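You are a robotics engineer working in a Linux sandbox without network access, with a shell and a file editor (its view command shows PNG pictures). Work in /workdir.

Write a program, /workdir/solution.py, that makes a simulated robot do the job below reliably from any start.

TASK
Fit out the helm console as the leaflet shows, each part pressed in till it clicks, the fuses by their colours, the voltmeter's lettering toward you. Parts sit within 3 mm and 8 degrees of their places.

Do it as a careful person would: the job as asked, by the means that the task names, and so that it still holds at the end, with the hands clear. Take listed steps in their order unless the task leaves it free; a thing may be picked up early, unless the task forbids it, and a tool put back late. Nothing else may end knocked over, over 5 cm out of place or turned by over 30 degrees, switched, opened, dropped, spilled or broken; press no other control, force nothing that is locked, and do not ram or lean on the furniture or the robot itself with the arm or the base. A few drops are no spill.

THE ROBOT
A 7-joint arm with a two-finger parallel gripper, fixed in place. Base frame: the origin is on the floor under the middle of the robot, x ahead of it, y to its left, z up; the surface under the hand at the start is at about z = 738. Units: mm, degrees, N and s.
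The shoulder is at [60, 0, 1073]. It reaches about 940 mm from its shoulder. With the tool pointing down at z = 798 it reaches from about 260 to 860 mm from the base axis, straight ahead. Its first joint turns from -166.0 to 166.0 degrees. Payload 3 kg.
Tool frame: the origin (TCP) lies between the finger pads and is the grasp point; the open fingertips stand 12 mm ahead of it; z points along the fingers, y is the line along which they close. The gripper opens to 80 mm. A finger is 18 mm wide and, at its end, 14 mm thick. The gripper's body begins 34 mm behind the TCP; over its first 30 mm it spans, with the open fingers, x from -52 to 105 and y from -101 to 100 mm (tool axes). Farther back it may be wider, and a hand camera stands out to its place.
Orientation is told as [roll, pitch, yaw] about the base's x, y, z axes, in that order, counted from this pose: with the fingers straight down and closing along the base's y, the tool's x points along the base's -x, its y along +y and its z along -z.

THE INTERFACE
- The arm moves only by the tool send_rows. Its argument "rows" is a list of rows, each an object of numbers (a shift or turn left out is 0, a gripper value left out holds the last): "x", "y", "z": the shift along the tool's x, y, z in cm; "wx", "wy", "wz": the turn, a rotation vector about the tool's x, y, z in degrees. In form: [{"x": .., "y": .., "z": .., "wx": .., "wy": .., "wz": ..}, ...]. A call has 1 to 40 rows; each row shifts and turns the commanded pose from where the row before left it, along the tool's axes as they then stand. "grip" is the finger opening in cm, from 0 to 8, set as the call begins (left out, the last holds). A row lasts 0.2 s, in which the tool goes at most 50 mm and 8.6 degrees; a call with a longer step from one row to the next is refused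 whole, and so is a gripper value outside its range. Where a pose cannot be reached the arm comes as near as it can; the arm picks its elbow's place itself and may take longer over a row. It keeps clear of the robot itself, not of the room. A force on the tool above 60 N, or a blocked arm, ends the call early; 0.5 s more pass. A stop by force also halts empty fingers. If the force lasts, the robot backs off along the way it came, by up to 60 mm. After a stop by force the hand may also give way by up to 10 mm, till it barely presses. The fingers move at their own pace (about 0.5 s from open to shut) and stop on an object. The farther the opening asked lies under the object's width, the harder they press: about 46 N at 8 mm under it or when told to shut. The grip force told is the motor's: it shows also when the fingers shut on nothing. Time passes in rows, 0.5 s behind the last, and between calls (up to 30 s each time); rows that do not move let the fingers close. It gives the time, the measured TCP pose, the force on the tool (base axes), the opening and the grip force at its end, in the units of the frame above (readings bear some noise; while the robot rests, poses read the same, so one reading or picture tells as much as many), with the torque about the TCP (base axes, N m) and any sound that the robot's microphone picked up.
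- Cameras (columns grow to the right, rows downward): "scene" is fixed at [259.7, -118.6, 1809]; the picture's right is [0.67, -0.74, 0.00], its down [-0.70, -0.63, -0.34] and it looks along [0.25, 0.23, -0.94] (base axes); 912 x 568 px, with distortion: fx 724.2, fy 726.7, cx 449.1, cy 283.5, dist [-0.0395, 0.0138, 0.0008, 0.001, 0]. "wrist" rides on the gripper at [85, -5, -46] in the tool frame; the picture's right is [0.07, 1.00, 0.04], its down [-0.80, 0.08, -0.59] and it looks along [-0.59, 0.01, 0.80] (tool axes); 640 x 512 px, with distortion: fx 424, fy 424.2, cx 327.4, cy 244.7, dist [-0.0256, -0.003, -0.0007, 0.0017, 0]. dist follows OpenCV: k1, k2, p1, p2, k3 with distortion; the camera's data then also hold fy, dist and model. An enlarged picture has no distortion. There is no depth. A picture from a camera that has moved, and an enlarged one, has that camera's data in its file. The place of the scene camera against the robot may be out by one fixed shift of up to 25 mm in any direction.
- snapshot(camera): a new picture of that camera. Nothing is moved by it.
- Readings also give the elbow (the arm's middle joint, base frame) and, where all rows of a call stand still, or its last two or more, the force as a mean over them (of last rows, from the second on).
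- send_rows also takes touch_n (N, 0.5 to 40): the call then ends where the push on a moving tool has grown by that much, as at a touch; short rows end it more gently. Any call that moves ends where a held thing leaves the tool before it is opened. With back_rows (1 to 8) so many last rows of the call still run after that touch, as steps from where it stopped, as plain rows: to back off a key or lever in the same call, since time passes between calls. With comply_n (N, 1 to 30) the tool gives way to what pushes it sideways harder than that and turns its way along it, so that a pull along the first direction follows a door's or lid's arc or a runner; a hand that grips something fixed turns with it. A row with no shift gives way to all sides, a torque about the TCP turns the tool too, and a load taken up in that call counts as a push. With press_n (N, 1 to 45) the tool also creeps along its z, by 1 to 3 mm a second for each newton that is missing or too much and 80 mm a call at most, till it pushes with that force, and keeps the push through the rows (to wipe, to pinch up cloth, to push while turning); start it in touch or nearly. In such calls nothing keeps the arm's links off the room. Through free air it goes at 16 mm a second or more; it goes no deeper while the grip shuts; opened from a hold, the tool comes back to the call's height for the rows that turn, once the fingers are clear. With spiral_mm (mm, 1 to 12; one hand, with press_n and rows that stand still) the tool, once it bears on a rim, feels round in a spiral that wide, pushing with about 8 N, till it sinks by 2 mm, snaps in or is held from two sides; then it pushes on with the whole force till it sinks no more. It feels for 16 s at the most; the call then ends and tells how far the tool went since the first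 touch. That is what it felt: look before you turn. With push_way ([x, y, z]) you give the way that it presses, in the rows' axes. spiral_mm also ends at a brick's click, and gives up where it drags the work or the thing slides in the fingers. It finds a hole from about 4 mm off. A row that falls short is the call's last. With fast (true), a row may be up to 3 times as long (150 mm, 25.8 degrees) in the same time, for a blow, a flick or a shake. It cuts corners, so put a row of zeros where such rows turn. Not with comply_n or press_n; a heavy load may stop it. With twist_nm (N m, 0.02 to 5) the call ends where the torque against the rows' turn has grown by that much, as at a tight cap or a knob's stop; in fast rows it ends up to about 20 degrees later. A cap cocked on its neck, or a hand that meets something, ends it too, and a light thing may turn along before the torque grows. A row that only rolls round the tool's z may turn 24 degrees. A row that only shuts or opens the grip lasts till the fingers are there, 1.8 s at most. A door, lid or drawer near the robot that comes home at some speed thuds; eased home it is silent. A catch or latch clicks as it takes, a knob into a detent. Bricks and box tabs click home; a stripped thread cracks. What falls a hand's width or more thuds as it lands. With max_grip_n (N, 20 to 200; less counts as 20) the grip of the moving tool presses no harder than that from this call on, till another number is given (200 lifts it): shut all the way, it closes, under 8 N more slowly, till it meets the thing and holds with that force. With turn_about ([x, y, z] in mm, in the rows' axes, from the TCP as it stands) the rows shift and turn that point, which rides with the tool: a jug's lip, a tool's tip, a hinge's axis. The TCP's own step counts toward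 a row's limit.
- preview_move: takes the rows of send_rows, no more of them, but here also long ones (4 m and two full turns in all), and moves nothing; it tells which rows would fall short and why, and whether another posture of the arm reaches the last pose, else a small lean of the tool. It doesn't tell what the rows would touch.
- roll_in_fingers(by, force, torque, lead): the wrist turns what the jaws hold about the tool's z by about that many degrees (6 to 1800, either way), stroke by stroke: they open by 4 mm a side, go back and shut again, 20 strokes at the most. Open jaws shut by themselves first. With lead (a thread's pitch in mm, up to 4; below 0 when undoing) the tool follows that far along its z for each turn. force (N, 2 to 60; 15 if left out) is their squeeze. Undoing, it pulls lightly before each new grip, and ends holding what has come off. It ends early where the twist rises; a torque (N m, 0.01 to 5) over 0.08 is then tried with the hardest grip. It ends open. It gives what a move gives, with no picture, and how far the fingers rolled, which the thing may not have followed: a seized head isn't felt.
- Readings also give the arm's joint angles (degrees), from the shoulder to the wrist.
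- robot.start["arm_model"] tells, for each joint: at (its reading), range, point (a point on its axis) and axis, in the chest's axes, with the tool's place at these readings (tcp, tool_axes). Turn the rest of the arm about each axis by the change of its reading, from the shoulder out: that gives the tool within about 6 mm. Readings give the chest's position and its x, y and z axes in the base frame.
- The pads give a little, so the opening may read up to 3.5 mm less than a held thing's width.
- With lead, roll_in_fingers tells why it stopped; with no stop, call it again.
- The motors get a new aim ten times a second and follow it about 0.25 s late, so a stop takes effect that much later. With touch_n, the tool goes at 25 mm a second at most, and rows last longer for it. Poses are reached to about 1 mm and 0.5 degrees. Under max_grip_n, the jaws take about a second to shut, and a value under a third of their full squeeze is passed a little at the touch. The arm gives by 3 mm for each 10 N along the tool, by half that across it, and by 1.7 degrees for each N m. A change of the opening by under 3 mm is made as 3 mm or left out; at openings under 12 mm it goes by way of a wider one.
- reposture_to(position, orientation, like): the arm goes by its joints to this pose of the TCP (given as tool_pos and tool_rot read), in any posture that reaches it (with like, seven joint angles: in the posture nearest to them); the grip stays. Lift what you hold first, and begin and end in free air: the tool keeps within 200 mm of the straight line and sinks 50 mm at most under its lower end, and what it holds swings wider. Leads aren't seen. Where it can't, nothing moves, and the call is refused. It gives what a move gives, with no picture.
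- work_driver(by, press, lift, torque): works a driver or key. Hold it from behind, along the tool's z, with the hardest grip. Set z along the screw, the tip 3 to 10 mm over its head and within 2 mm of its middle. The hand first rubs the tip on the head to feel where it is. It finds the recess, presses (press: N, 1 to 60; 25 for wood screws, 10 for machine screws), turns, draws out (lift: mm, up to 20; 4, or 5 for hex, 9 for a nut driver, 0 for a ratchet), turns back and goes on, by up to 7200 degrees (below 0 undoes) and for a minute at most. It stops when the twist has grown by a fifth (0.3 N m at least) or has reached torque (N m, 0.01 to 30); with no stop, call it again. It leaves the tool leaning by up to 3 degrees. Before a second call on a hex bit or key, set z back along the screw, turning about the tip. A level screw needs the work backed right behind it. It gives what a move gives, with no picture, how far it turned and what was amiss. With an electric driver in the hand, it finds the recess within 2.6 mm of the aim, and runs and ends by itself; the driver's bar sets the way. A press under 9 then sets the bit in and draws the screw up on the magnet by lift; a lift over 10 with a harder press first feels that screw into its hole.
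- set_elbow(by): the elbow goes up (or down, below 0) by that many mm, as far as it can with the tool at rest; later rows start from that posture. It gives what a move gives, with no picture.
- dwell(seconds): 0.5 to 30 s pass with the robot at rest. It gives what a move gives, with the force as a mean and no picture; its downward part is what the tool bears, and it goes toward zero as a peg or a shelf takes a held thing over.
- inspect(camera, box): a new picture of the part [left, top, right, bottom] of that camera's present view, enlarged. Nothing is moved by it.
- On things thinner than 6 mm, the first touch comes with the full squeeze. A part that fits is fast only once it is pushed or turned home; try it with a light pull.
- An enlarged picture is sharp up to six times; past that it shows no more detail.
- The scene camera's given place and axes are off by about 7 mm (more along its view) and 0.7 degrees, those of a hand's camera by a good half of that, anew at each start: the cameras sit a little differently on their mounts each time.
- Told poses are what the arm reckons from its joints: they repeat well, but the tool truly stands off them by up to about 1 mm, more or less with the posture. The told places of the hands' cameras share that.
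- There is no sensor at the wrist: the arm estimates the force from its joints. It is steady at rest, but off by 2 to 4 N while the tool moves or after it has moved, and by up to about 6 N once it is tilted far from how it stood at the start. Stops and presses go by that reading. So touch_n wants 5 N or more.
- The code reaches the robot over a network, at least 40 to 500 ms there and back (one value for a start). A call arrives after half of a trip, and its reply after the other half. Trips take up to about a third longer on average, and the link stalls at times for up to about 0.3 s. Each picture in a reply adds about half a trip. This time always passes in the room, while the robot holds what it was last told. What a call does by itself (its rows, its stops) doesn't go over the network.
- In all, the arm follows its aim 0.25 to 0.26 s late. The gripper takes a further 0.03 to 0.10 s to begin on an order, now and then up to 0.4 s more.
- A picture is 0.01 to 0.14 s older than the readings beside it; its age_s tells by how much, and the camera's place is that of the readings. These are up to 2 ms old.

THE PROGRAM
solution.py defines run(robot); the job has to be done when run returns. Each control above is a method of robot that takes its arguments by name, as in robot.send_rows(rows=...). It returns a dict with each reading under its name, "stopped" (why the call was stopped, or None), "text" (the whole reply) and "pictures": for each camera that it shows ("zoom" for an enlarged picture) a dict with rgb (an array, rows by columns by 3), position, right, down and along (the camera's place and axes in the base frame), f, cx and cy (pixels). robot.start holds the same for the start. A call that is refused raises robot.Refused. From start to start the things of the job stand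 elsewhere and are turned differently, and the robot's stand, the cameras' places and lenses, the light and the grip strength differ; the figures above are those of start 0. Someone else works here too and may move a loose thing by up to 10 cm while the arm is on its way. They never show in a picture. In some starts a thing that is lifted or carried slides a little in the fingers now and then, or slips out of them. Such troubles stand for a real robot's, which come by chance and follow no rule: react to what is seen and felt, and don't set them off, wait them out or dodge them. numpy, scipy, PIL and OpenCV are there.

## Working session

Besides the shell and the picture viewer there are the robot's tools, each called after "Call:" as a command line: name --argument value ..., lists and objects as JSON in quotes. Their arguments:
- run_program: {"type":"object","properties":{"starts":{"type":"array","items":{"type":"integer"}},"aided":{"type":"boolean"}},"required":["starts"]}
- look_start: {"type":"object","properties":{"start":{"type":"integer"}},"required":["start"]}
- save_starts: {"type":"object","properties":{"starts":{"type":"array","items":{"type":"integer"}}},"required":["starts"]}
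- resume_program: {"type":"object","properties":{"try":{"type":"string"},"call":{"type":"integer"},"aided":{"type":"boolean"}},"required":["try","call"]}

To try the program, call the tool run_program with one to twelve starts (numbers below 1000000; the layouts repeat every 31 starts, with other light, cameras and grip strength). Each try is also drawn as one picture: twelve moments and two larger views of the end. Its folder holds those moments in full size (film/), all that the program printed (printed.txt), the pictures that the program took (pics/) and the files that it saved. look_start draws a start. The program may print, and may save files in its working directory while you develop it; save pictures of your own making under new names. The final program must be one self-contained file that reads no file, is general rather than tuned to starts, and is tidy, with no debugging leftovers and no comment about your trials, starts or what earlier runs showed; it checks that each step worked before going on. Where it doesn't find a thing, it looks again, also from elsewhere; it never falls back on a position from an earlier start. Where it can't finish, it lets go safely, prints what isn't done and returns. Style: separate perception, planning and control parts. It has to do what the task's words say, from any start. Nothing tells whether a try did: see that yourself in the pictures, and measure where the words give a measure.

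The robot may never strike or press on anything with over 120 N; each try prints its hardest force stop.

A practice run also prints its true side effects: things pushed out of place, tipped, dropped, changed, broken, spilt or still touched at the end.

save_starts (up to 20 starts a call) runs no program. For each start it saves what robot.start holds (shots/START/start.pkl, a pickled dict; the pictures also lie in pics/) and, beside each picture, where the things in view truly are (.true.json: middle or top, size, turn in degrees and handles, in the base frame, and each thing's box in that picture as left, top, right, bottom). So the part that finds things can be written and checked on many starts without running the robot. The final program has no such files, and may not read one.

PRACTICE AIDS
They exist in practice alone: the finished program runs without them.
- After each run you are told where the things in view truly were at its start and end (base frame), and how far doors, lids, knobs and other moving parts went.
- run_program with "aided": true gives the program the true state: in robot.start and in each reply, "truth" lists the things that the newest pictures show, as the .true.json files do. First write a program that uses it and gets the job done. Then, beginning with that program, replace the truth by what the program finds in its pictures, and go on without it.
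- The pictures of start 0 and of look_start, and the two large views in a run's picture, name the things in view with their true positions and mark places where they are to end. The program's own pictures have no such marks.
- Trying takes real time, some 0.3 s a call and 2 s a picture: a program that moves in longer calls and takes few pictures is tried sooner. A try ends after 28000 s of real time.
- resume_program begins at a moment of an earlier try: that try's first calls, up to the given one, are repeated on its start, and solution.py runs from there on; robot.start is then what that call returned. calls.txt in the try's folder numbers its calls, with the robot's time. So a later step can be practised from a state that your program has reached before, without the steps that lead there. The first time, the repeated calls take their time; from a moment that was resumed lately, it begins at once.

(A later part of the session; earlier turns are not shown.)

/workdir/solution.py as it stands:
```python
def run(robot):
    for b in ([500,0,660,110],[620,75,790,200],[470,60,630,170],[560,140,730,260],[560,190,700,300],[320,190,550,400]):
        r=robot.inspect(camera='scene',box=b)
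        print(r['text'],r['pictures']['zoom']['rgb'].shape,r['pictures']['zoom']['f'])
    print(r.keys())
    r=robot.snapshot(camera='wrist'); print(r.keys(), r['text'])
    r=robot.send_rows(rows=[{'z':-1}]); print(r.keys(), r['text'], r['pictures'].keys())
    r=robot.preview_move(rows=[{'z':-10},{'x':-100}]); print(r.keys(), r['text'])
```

View /tmp/m.png

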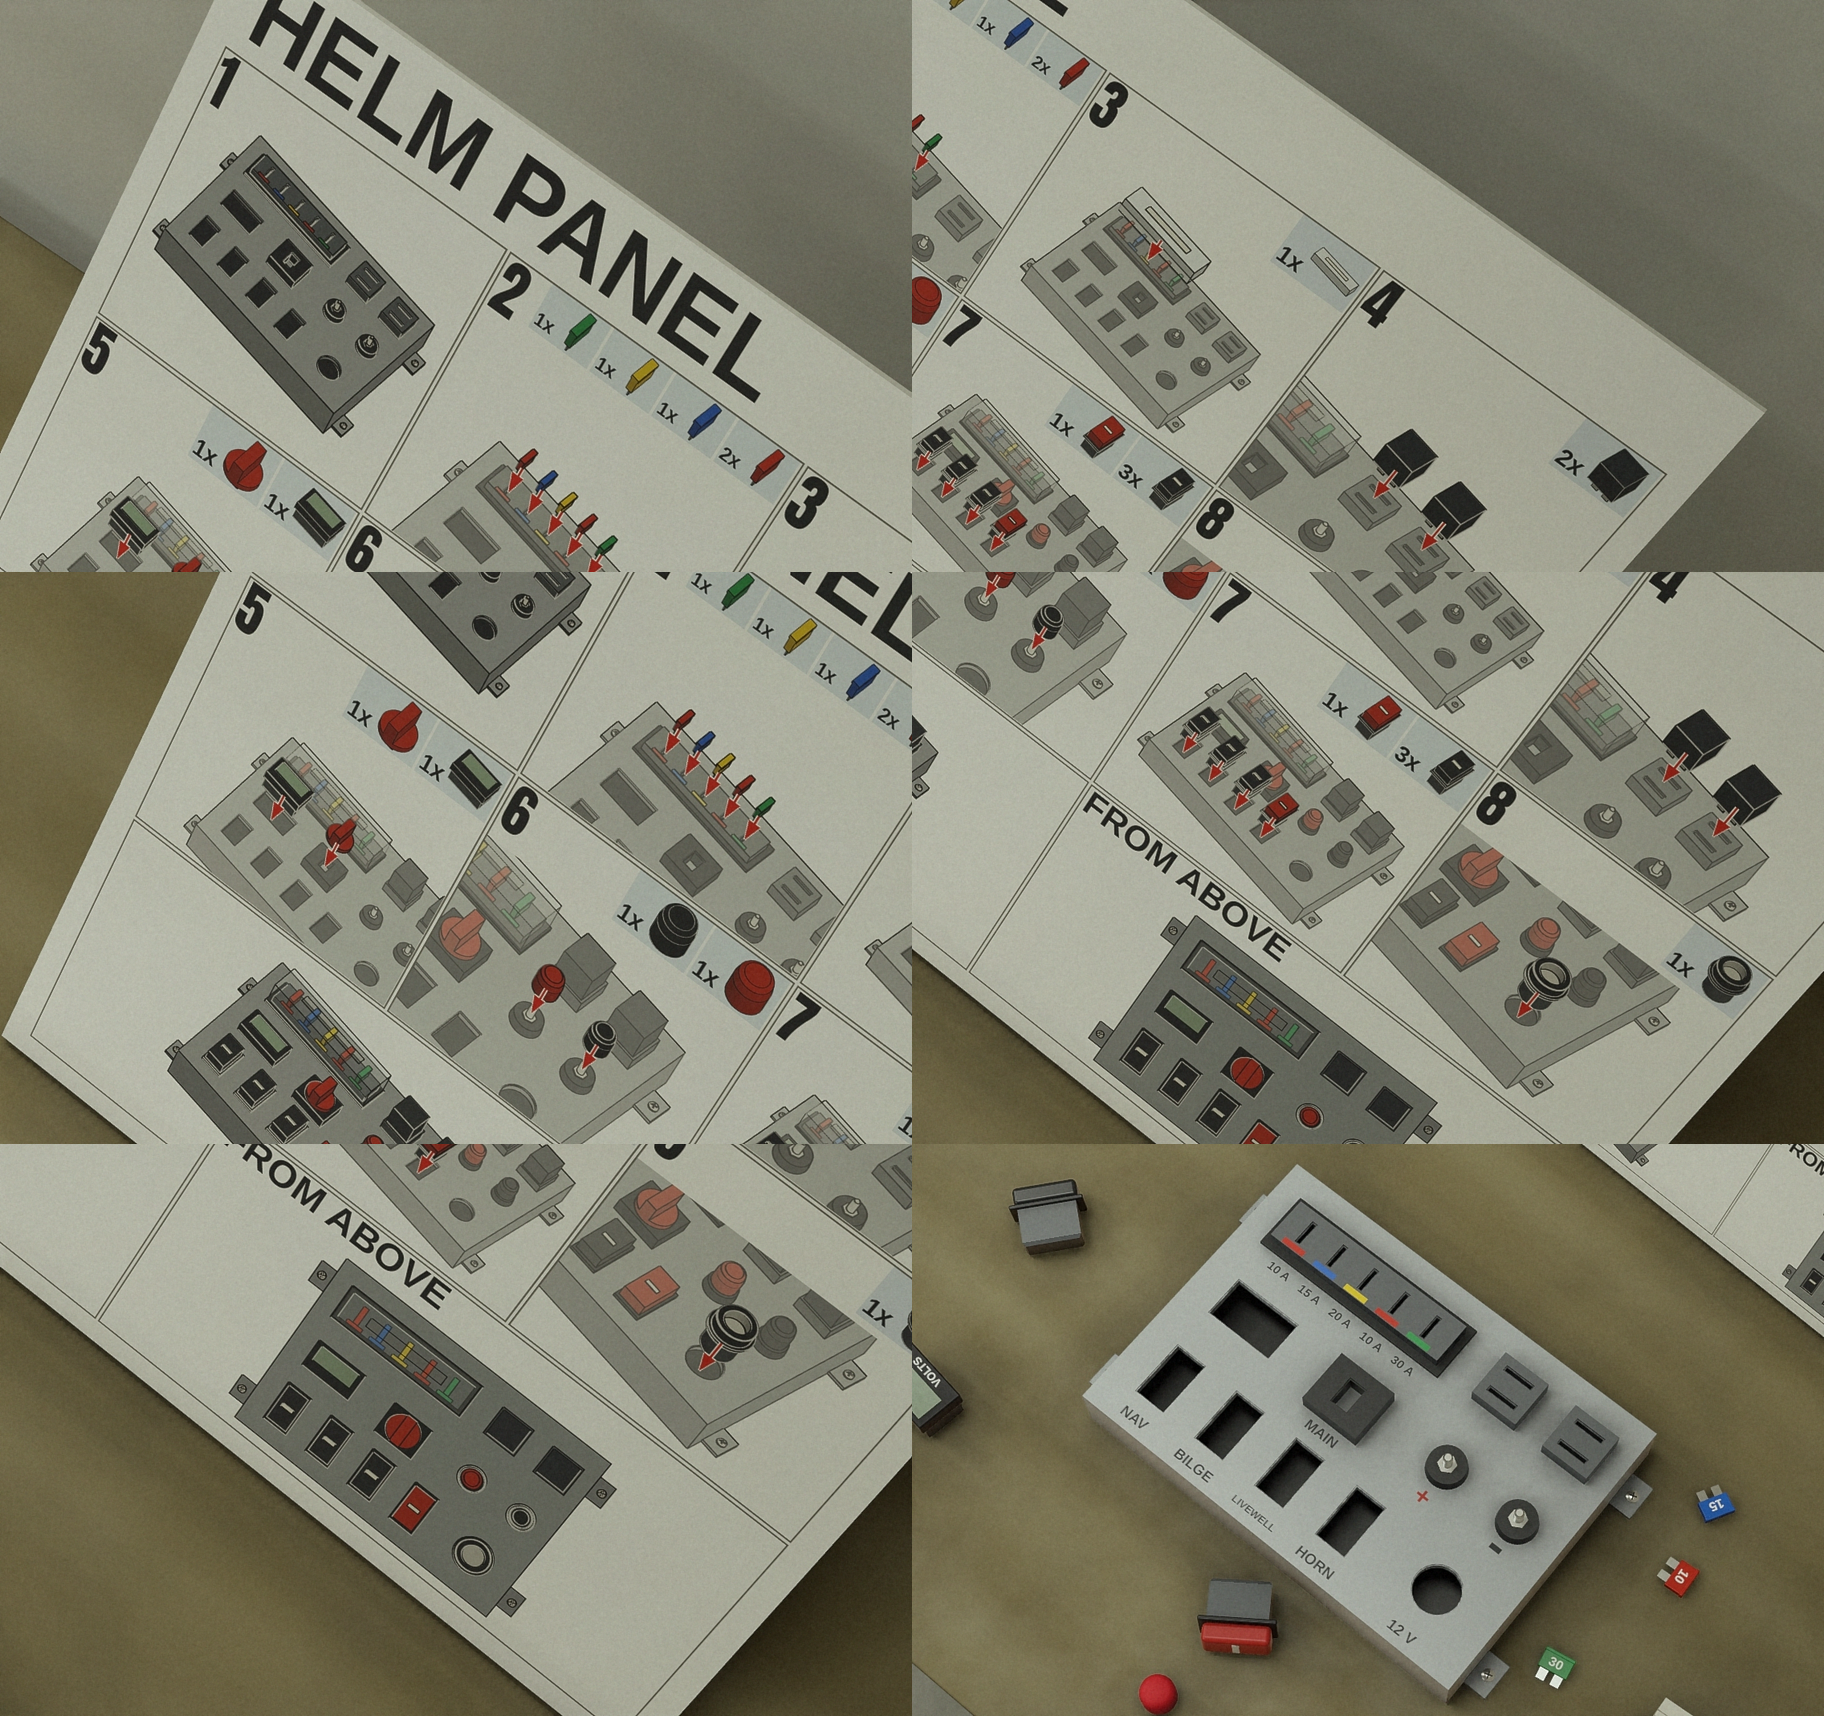

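```bash
mkdir -p /workdir/dev && cd /workdir/dev && cat > base0.py <<'E'
import numpy as np, cv2, pickle, time
from scipy.spatial.transform import Rotation as Rot
R0=np.diag([-1.,1,-1])
def rot(axis,deg):
    a=np.asarray(axis,float); return Rot.from_rotvec(a/np.linalg.norm(a)*np.radians(deg)).as_matrix()
X,Y,Z=np.eye(3)
def ori(yaw,lean=0): return rot(Z,yaw)@rot(Y,lean)@R0
def rpy(R): return list(Rot.from_matrix(R@R0).as_euler('xyz',degrees=True))
class Arm:
    def __init__(s,robot):
        s.r=robot; s.take(robot.start)
    def take(s,r):
        s.last=r; s.p=np.array(r['tool_pos']); s.R=Rot.from_euler('xyz',r['tool_rot'],degrees=True).as_matrix()@R0; s.q=np.array(r['joint angles']); return r
    def move(s,p,R=None,step=40,astep=7,**kw):
        R=s.R if R is None else R
        p=np.asarray(p,float); d=p-s.p; w=Rot.from_matrix(s.R.T@R).as_rotvec(degrees=True)
        n=int(max(1,np.ceil(np.linalg.norm(d)/step),np.ceil(np.linalg.norm(w)/astep)))
        rows=[];C=s.R
        for i in range(n):
            t=C.T@d/n/10; rows.append(dict(zip(('x','y','z','wx','wy','wz'),map(float,[*t,*(w/n)])))); C=C@Rot.from_rotvec(w/n,degrees=True).as_matrix()
        for i in range(0,n,40):
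            r=s.take(s.r.send_rows(rows=rows[i:i+40],**kw))
            if r['stopped']: break
        return r
def project(pic,P):
    d=np.asarray(P,float)-pic['position']; x=d@pic['right']/(d@pic['along']); y=d@pic['down']/(d@pic['along'])
    if 'dist' in pic:
        k1,k2,p1,p2,k3=pic['dist']; r2=x*x+y*y; g=1+k1*r2+k2*r2*r2
        x,y=x*g+2*p1*x*y+p2*(r2+2*x*x),y*g+p1*(r2+2*y*y)+2*p2*x*y
    return np.stack([pic['f']*x+pic['cx'],pic.get('fy',pic['f'])*y+pic['cy']],-1)
E
cat > e1.py <<'E'
def run(robot):
    a=Arm(robot); sc=robot.start['pictures']['scene']; t0=time.time()
    def shot(h=110):
        u=project(sc,a.p-a.R[:,2]*70); robot.inspect(camera='scene',box=[float(x) for x in (max(0,u[0]-h*1.6),max(0,u[1]-h),min(912,u[0]+h*1.6),min(568,u[1]+h))]); print(a.p,a.last['tool_rot'],a.q,a.last['stopped'],time.time()-t0,a.last['time_s'])
    a.move([450,0,1150],grip=2)
    a.move([430,-150,1150],rot(X,-90)@R0); shot(140)
    a.move([430,-150,1150],rot(X,-90)@R0@rot(Z,90)); shot(140)
    a.move([430,-150,1150],rot(X,-90)@R0);
    a.move([430,-150,1150],rot(X,-90)@R0@rot(Z,-90)); shot(140)
    a.move([430,-150,1150],rot(X,-90)@R0);
    a.move([450,-100,1000],R0)
    for lean,x in ((0,520),(-15,560),(-20,560),(-25,560),(-30,560),(-35,560),(-45,560),(15,520),(30,520),(45,480),(50,480),(55,480),(60,480),(65,480),(70,480)):
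        a.move([x,-290,840 if lean<-32 or lean>62 else 800],ori(0,lean))
        r=a.move([x,-290,745],ori(0,lean),step=3,touch_n=6)
        r2=robot.dwell(seconds=0.5)
        print(lean,a.p,r['tool_rot'],r['force'],r['torque'],r['stopped'],a.q,time.time()-t0,r['time_s'])
        if lean==0: print(r['text'])
        a.move(a.p+[0,0,60])
E
cat base0.py e1.py > ../solution.py
```

```text
(no output)
```

Call:
run_program --starts '[0]'

```text
start 0: the program ran to its end; ended at 114 s after 70 calls; force stops 15, the hardest at 82 N; side effects: none; picture: runs/005_start0/film.png
truly, at the start (base frame, mm): lamp rocker middle [387.0, 518.0, 749.0], turned 90.0 degrees; lamp rocker middle [510.0, 354.0, 749.0], turned -127.0 degrees; lamp rocker middle [591.0, 491.0, 749.0], turned -177.0 degrees; horn rocker middle [411.0, 105.0, 749.0], turned 39.0 degrees; voltmeter middle [383.0, 330.0, 751.0], turned 85.0 degrees; power outlet barrel middle [644.0, 395.0, 756.0], turned 62.0 degrees; main switch grip middle [706.0, 418.0, 753.0], turned 139.0 degrees; cube relay middle [394.0, 424.0, 751.0], turned -128.0 degrees; cube relay middle [470.0, 553.0, 751.0], turned 25.0 degrees; terminal boot middle [351.0, 109.0, 747.0], turned 36.0 degrees; terminal boot middle [496.0, 476.0, 747.0], turned 157.0 degrees; blade fuse middle [639.0, -160.0, 740.0], turned 179.0 degrees; blade fuse middle [641.0, -46.0, 740.0], turned 64.0 degrees; blade fuse middle [718.0, -208.0, 740.0], turned -55.0 degrees; blade fuse middle [594.0, -57.0, 740.0], turned 96.0 degrees; blade fuse middle [508.0, -41.0, 740.0], turned -167.0 degrees
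truly, at the end (base frame, mm): lamp rocker middle [387.0, 518.0, 749.0], turned 90.0 degrees; lamp rocker middle [510.0, 354.0, 749.0], turned -127.0 degrees; lamp rocker middle [591.0, 491.0, 749.0], turned -177.0 degrees; horn rocker middle [411.0, 105.0, 749.0], turned 39.0 degrees; voltmeter middle [383.0, 330.0, 751.0], turned 85.0 degrees; power outlet barrel middle [644.0, 395.0, 756.0], turned 62.0 degrees; main switch grip middle [706.0, 418.0, 753.0], turned 139.0 degrees; cube relay middle [394.0, 424.0, 751.0], turned -128.0 degrees; cube relay middle [470.0, 553.0, 751.0], turned 25.0 degrees; terminal boot middle [496.0, 476.0, 747.0], turned 157.0 degrees; blade fuse middle [639.0, -160.0, 740.0], turned 179.0 degrees; blade fuse middle [641.0, -46.0, 740.0], turned 64.0 degrees; blade fuse middle [718.0, -208.0, 740.0], turned -55.0 degrees; blade fuse middle [594.0, -57.0, 740.0], turned 96.0 degrees; blade fuse middle [508.0, -41.0, 740.0], turned -167.0 degrees; fuse cover middle [398.0, -63.0, 751.0], turned -160.0 degrees
ong as the tool got [-49.7   2.1  20.8 135.1  25.5  22.3 -52.4] 32.74872088432312 65.4
15 [ 552.9 -276.6 1017.5] [-2.8, -18.1, 1.3] [0.7, -0.2, -0.3] [0.2, 0.22, -0.03] stopped in row 3: the force on the tool changed by as much as was asked; the commanded pose now lies on the row's line, as far along as the tool got [-4.950e+01  1.000e-01  1.950e+01  1.324e+02  1.330e+01  3.120e+01
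 -4.130e+01] 35.73732900619507 70.8
30 [ 545.2 -276.1  992. ] [-2.9, -3.1, 1.1] [0.1, 0.9, -1.8] [0.16, 0.14, 0.07] stopped in row 5: the force on the tool changed by as much as was asked; the commanded pose now lies on the row's line, as far along as the tool got [-47.6   5.5  18.3 125.5  -3.8  45.2 -27.8] 38.87797808647156 76.8
45 [ 536.5 -276.6 1013.8] [-3.0, 5.1, 0.7] [-1.1, -0.1, 0.3] [0.11, -0.1, -0.04] stopped in row 3: the force on the tool changed by as much as was asked; the commanded pose now lies on the row's line, as far along as the tool got [-45.9   5.8  17.6 119.7  -8.   58.  -24.8] 41.70959448814392 82.2
50 [ 532.1 -276.4 1044.9] [-2.8, 10.4, 0.9] [0.4, 0.1, 1.3] [0.11, 0.1, -0.11] stopped in row 3: the force on the tool changed by as much as was asked; the commanded pose now lies on the row's line, as far along as the tool got [-44.5   5.8  17.  114.1  -9.8  68.4 -24.4] 44.49712038040161 87.5
55 [ 521.9 -276.5 1036.2] [-2.8, 20.2, 0.5] [0.7, 0.8, 0.0] [0.16, 0.16, -0.07] stopped in row 6: the force on the tool changed by as much as was asked; the commanded pose now lies on the row's line, as far along as the tool got [-41.9  10.3  16.  108.9 -14.4  78.7 -21.7] 47.32446265220642 93.6
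60 [ 518.7 -276.9 1064.4] [-3.0, 24.6, 0.6] [-1.4, 1.0, -0.7] [0.07, 0.03, -0.13] stopped in row 5: the force on the tool changed by as much as was asked; the commanded pose now lies on the row's line, as far along as the tool got [-40.3  11.2  15.3 103.5 -15.9  87.3 -22.1] 50.19477343559265 99.3
65 [ 505.1 -277.2  992.1] [-4.1, 42.6, -0.4] [-1.2, 1.7, 0.7] [0.02, -0.05, 0.07] stopped in row 6: the force on the tool changed by as much as was asked; the commanded pose now lies on the row's line, as far along as the tool got [-35.   24.2  12.8  97.7 -23.4  98.2 -17.6] 53.494001626968384 105.7
70 [ 500.8 -277.6  976.6] [-4.5, 52.3, -0.7] [-1.0, 0.6, 0.0] [0.14, 0.06, 0.1] stopped in row 2: the force on the tool changed by as much as was asked; the commanded pose now lies on the row's line, as far along as the tool got [-31.6  30.9  10.8  91.8 -26.1 106.9 -17.5] 56.31910490989685 111.2
```

```bash
cd /workdir; head -c 3500 runs/005_start0/printed.txt; cat > dev/mont.py <<'E'
import sys
from PIL import Image
def mont(fs,cols=2,w=912,out='/tmp/m.png'):
    ims=[Image.open(f).convert('RGB') if isinstance(f,str) else Image.fromarray(f) for f in fs]
    ims=[i.resize((w,int(i.height*w/i.width)),Image.LANCZOS) for i in ims]
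    h=max(i.height for i in ims); rows=(len(ims)+cols-1)//cols
    W=Image.new('RGB',(w*cols,h*rows))
    for k,i in enumerate(ims): W.paste(i,((k%cols)*w,(k//cols)*h))
    W.save(out)
if __name__=='__main__': mont(sys.argv[3:],int(sys.argv[1]),int(sys.argv[2]))
E
python3 dev/mont.py 2 800 runs/005_start0/pics/*zoom.png runs/005_start0/film/04*
```

```text
[ 430.  -150.2 1149.6] [-89.7, 0.0, 0.1] [ 14.8 -20.9  -4.  151.7 -83.5  99.   41.5] None 3.84790301322937 8.1
[ 429.8 -151.1 1149.6] [91.4, -89.9, 178.5] [-73.7 -80.2  73.1 158.5 -23.2  37.2  95.2] None 6.930388689041138 14.3
[ 430.  -149.7 1149.7] [-90.5, 89.9, -0.6] [-57.6 -45.7  59.5 153.9 -62.1  62.  -57.8] None 10.807777643203735 21.8
0 [ 517.1 -275.3  807.1] [0.1, 0.7, 0.7] [2.0, 0.6, -0.6] [0.1, 0.38, -0.13] stopped in row 3: the force on the tool changed by as much as was asked; the commanded pose now lies on the row's line, as far along as the tool got [-44.5  25.4  12.3 129.3 -12.4  27.  -22.9] 16.389204502105713 33.2
time_s: 33.2
tool_pos: [517.1, -275.3, 807.1]
tool_rot: [0.1, 0.7, 0.7]
force: [2.0, 0.6, -0.6]
torque: [0.1, 0.38, -0.13]
finger_gap: 19.8
finger_force: 0.1
joint angles: [-44.5, 25.4, 12.3, 129.3, -12.4, 27.0, -22.9]
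elbow: [220.9, -133.0, 1324.1]
joints allow a turn about the tool's z of: [190.0, -220.0]
chest position: [0.0, -0.0, 1073.0]
chest axes: [[1.0, 0.0, 0.0], [0.0, 1.0, 0.0], [0.0, 0.0, 1.0]]
stops so far: 1, the hardest at 82 N
stopped in row 3: the force on the tool changed by as much as was asked; the commanded pose now lies on the row's line, as far along as the tool got
-15 [ 533.8 -276.1  846. ] [-2.1, -5.5, 0.0] [-1.3, 1.6, 0.3] [-0.05, -0.07, -0.1] stopped in row 2: the force on the tool changed by as much as was asked; the commanded pose now lies on the row's line, as far along as the tool got [-44.9  20.6  13.5 131.6  -9.2  22.8 -24.1] 18.870792150497437 38.4
-20 [ 544.8 -276.   870.7] [-2.4, -10.6, 0.6] [0.7, -1.1, -0.3] [0.3, 0.11, 0.06] stopped in row 2: the force on the tool changed by as much as was asked; the commanded pose now lies on the row's line, as far along as the tool got [-46.5  17.8  15.8 133.   -3.3  19.6 -29.3] 21.509682655334473 43.8
-25 [ 552.  -275.9  891.7] [-2.3, -14.9, 0.9] [-1.4, 2.5, -0.7] [-0.04, -0.03, -0.26] stopped in row 2: the force on the tool changed by as much as was asked; the commanded pose now lies on the row's line, as far along as the tool got [-48.2  15.5  18.1 134.2   3.6  17.2 -35.2] 24.34906244277954 49.0
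-30 [ 555.4 -275.7  922.2] [-2.4, -17.7, 1.1] [0.1, -0.2, -1.2] [0.08, 0.13, -0.15] stopped in row 4: the force on the tool changed by as much as was asked; the commanded pose now lies on the row's line, as far along as the tool got [-49.5  11.6  20.1 134.8  10.1  18.1 -40.3] 27.252605199813843 54.6
-35 [ 557.4 -275.9  964.2] [-2.4, -20.4, 1.4] [0.1, 0.9, -0.3] [-0.01, 0.02, -0.19] stopped in row 4: the force on the tool changed by as much as was asked; the commanded pose now lies on the row's line, as far along as the tool got [-50.4   6.3  21.3 134.8  16.5  21.3 -45. ] 29.880446672439575 60.1
-45 [ 559.2 -275.7  997.8] [-2.5, -24.6, 2.0] [-1.0, 2.2, 0.5] [-0.14, 0.08, -0.06] stopped in row 3: the force on the tool changed by as much as was asked; the commanded pose now lies on the row's line, as far along as the tool got [-49.7   2.1  20.8 135.1  25.5  22.3 -52.4] 32.74872088432312 65.4
15 [ 552.9 -276.6 1017.5] [-2.8, -18.1, 1.3] [0.7, -0.2, -0.3] [0.2, 0.22, -0.03] stopped in row 3: the force on the tool changed by as much as was asked; the commanded pose now lies on the row's line, as far along as the tool got [-4.950e+01  1.000e-01  1.950e+01  1.324e+02  1.330e+01  3.120e+01
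 -4.130e+01] 35.73732900619507 70.8
30 [ 545.2 -276.1  992. ] [-2.9, -3.1, 1.1] [0.1, 0.9, -1.8] [0.16, 0.14, 0.07] stopped in row 5: the force on the tool changed by 
```

View /tmp/m.png

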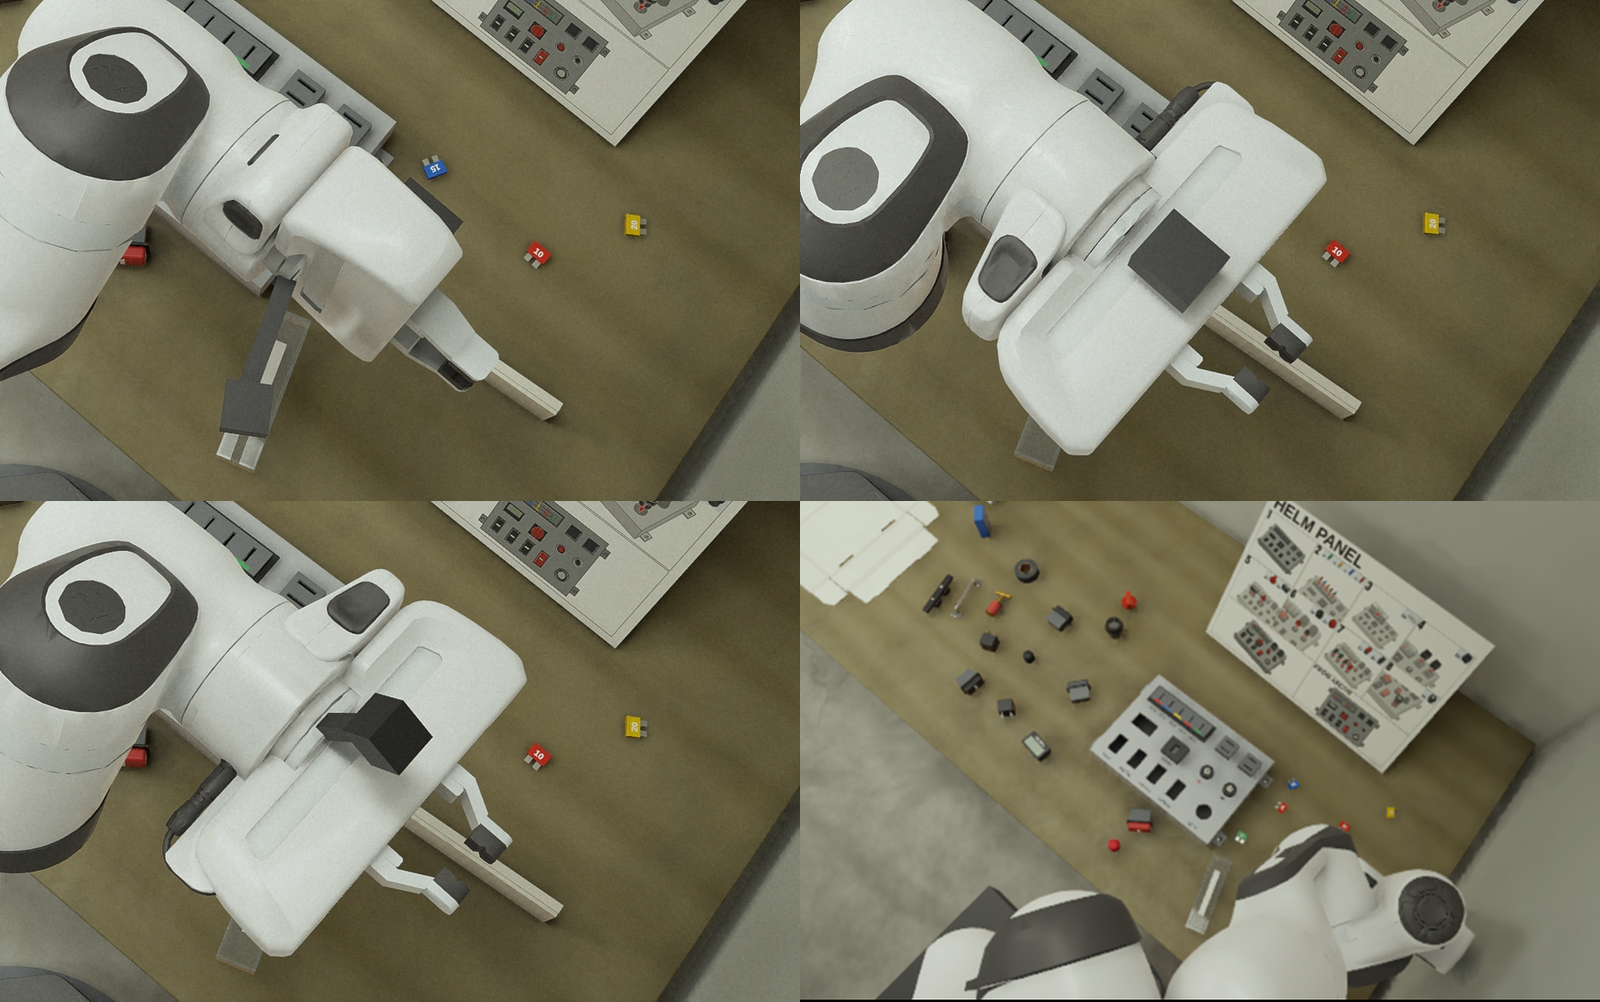

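```bash
cd /workdir/dev; cat > ortho0.py <<'E'
from base0 import *
from mont import mont
import json,sys
ims=[]
for i in range(31):
    s=pickle.load(open(f'../shots/{i}/start.pkl','rb')); sc=s['pictures']['scene']
    T=json.load(open(f'../shots/{i}/pics/000_scene.true.json'))['things']+json.load(open(f'../shots/{i}/pics/000_wrist.true.json'))['things']
    z=np.median([t['foot_top_z'][0] for t in T if t['tilt'] in (0,90)])
    xs=np.arange(1150,-350,-4.);ys=np.arange(1100,-900,-4.)
    P=np.stack([*np.meshgrid(xs,ys,indexing='ij'),np.full((len(xs),len(ys)),z)],-1)
    uv=project(sc,P).astype(np.float32); im=cv2.remap(sc['rgb'],uv[...,0],uv[...,1],cv2.INTER_LINEAR)
    f=lambda x,y:(int((1100-y)/4),int((1150-x)/4))
    cv2.circle(im,f(60,0),4,(255,0,0),-1); cv2.circle(im,f(60,0),200,(255,255,0),1)
    for t in T: cv2.circle(im,f(*t['centre'][:2]),7,(0,255,255),1)
    cv2.putText(im,f'{i} z{z}',(5,20),0,.6,(255,255,255),2)
    ims.append(im)
mont(ims[:16],4,490,'/tmp/m0.png');mont(ims[16:],4,490,'/tmp/m1.png')
E
python3 ortho0.py
```

```text
(no output)
```

View /tmp/m0.png

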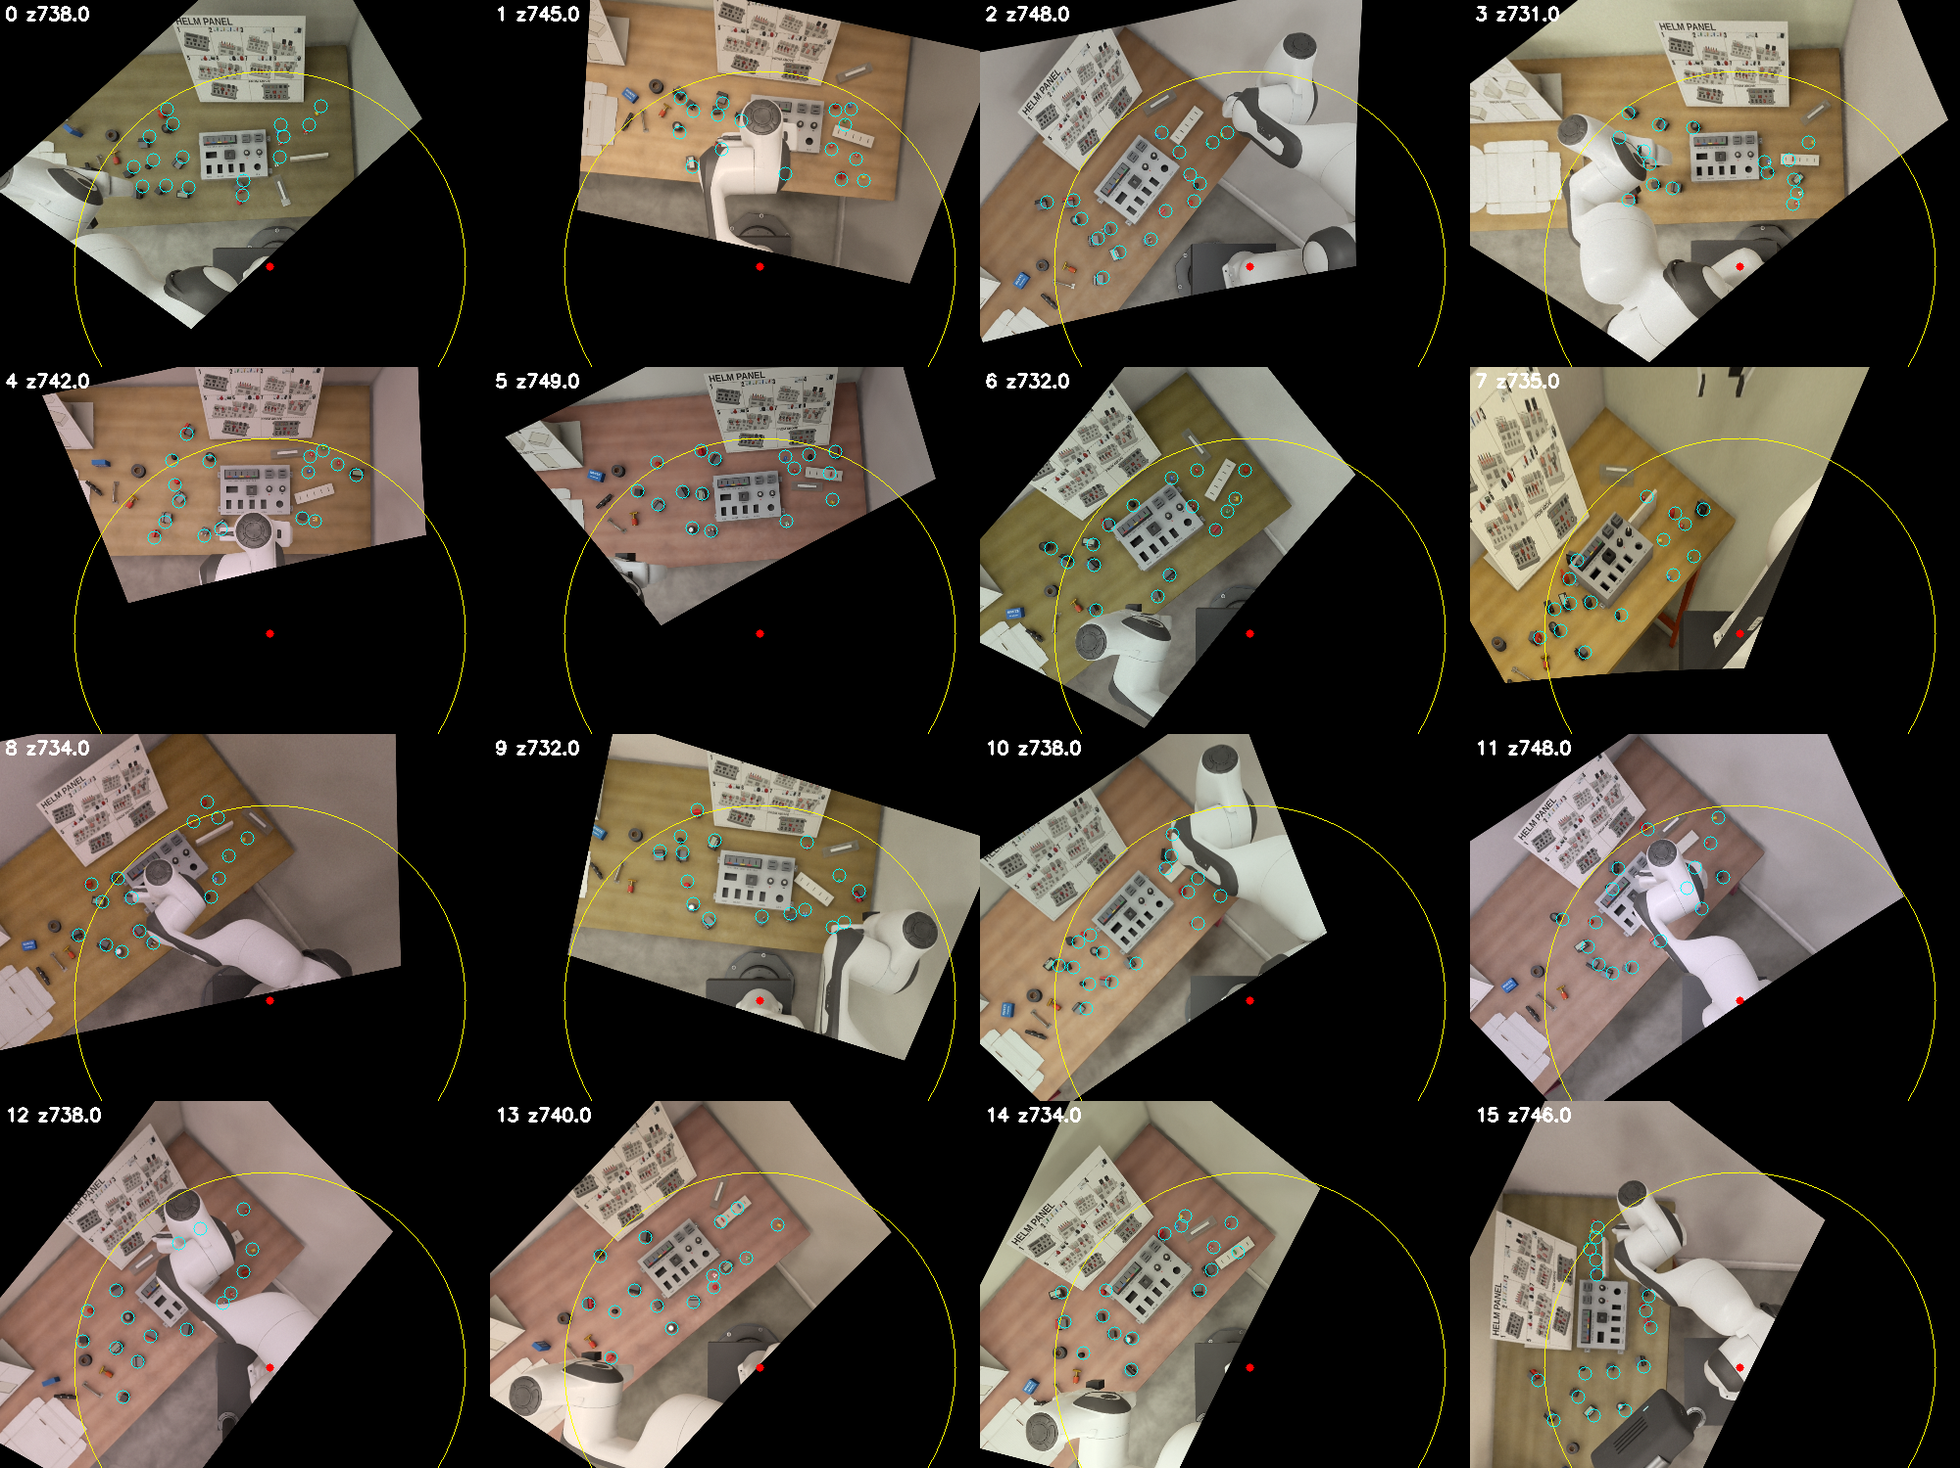

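View /tmp/m1.png

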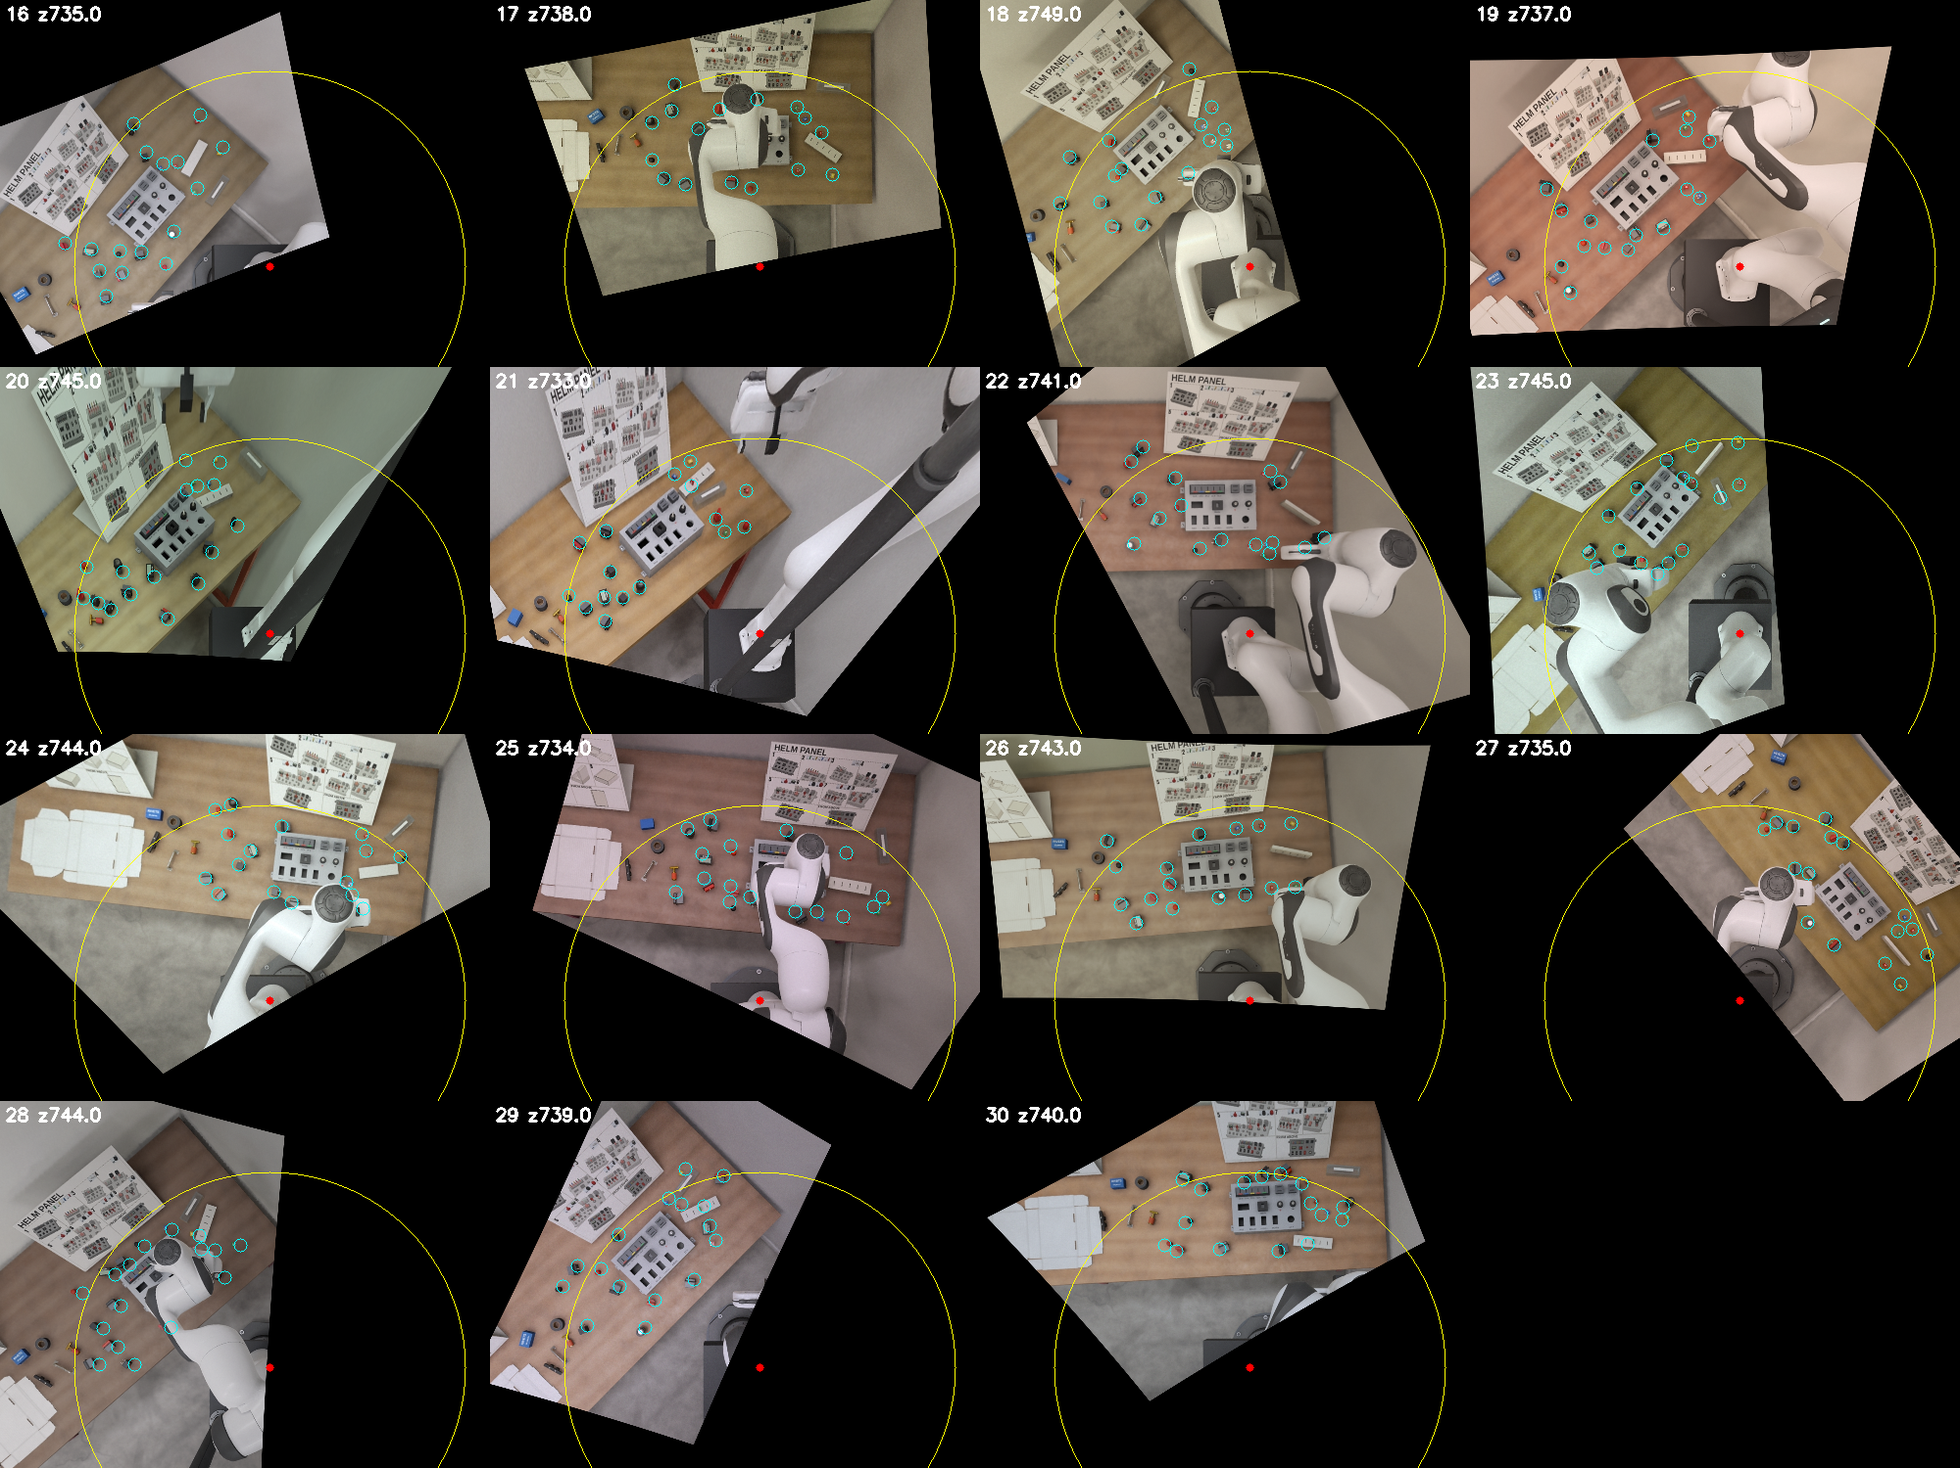

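```bash
cd /workdir/dev; cat >> base0.py <<'E'
CAM=np.array([85.,-5,-46]); AL=np.array([-.59,0,.807])
def aim(a,P,R,dist):
    return np.asarray(P,float)-R@(CAM+AL*dist)
def zoom(a,P,rad,pic0):
    pic=dict(pic0); R=a.R@a.R00.T
    pic['position']=a.p+R@(pic0['position']-a.p00)
    for k in ('right','down','along'): pic[k]=R@pic0[k]
    u=project(pic,P); h=max(43,rad*pic['f']/np.linalg.norm(P-pic['position']))
    return a.r.inspect(camera='wrist',box=[float(x) for x in (max(0,u[0]-h*1.25),max(0,u[1]-h),min(640,u[0]+h*1.25),min(512,u[1]+h))])['pictures']['zoom']
E
cat > e2.py <<'E'
def run(robot):
    a=Arm(robot); a.R00=a.R; a.p00=a.p; w=robot.start['pictures']['wrist']; t0=time.time()
    np.set_printoptions(suppress=True,precision=2)
    if abs(a.p[1]-7)<1:
        a.move([480,470,1000],ori(48),grip=2)
        for lean in (0,-15,-22,-26,-30,-35,-42,0,15,30,45,50,55,60,65,70):
            a.move([480,470,830],ori(48,lean))
            a.move([480,470,800 if lean<-32 or lean>62 else 780])
            r=a.move([480,470,750],step=1,touch_n=6)
            r2=robot.dwell(seconds=0.5)
            print(lean,a.p,r['tool_rot'],r2['force'],r2['torque'],bool(r['stopped']),a.q)
            a.move(a.p+[0,0,50])
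        return
    out=[]
    def go(P,R,d):
        p=aim(a,P,R,d); h=max(900,p[2])
        if a.p[2]<890: a.move([a.p[0],a.p[1],900])
        a.move([p[0],p[1],h],R); a.move(p,R)
    def rec(n,pic): out.append((n,pic,a.p,a.R,a.q))
    C=np.array([520,138,785.])
    for yaw,lean,d in ((0,36,290),(0,5,290),(60,25,290),(-60,25,290),(30,55,280)):
        go(C,ori(yaw,lean),d); rec('console',robot.snapshot(camera='wrist')['pictures']['wrist'])
        for dx,dy in ((45,70),(45,-70),(-45,70),(-45,-70)): rec('console',zoom(a,C+[dx,dy,0],68,w))
    for n,P,rad,yaws in (('rocker',[411,105,749],32,(39,-51)),('fuse',[508,-41,740],16,(-30,-77)),('cover',[398,-63,751],72,(-20,-70)),('boot',[351,109,747],18,(-60,)),('volt',[383,330,751],34,(0,85)),('relay',[394,424,751],28,(52,0)),('relay2',[470,553,751],28,(25,115)),('rocker2',[510,354,749],32,(53,)),('outlet',[644,395,756],32,(20,)),('grip',[706,418,753],26,(-20,60))):
        P=np.array(P,float); az=np.degrees(np.arctan2(P[1],P[0]-60))
        go(P,ori(az,36 if n not in('grip','outlet') else 15),210); rec(n,zoom(a,P,rad,w))
        for y in yaws:
            go(P,ori(y,-18),230); rec(n,zoom(a,P,rad,w))
    pickle.dump(out,open('views.pkl','wb'))
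    print(time.time()-t0)
E
cat base0.py e2.py > ../solution.py
```

```text
(no output)
```

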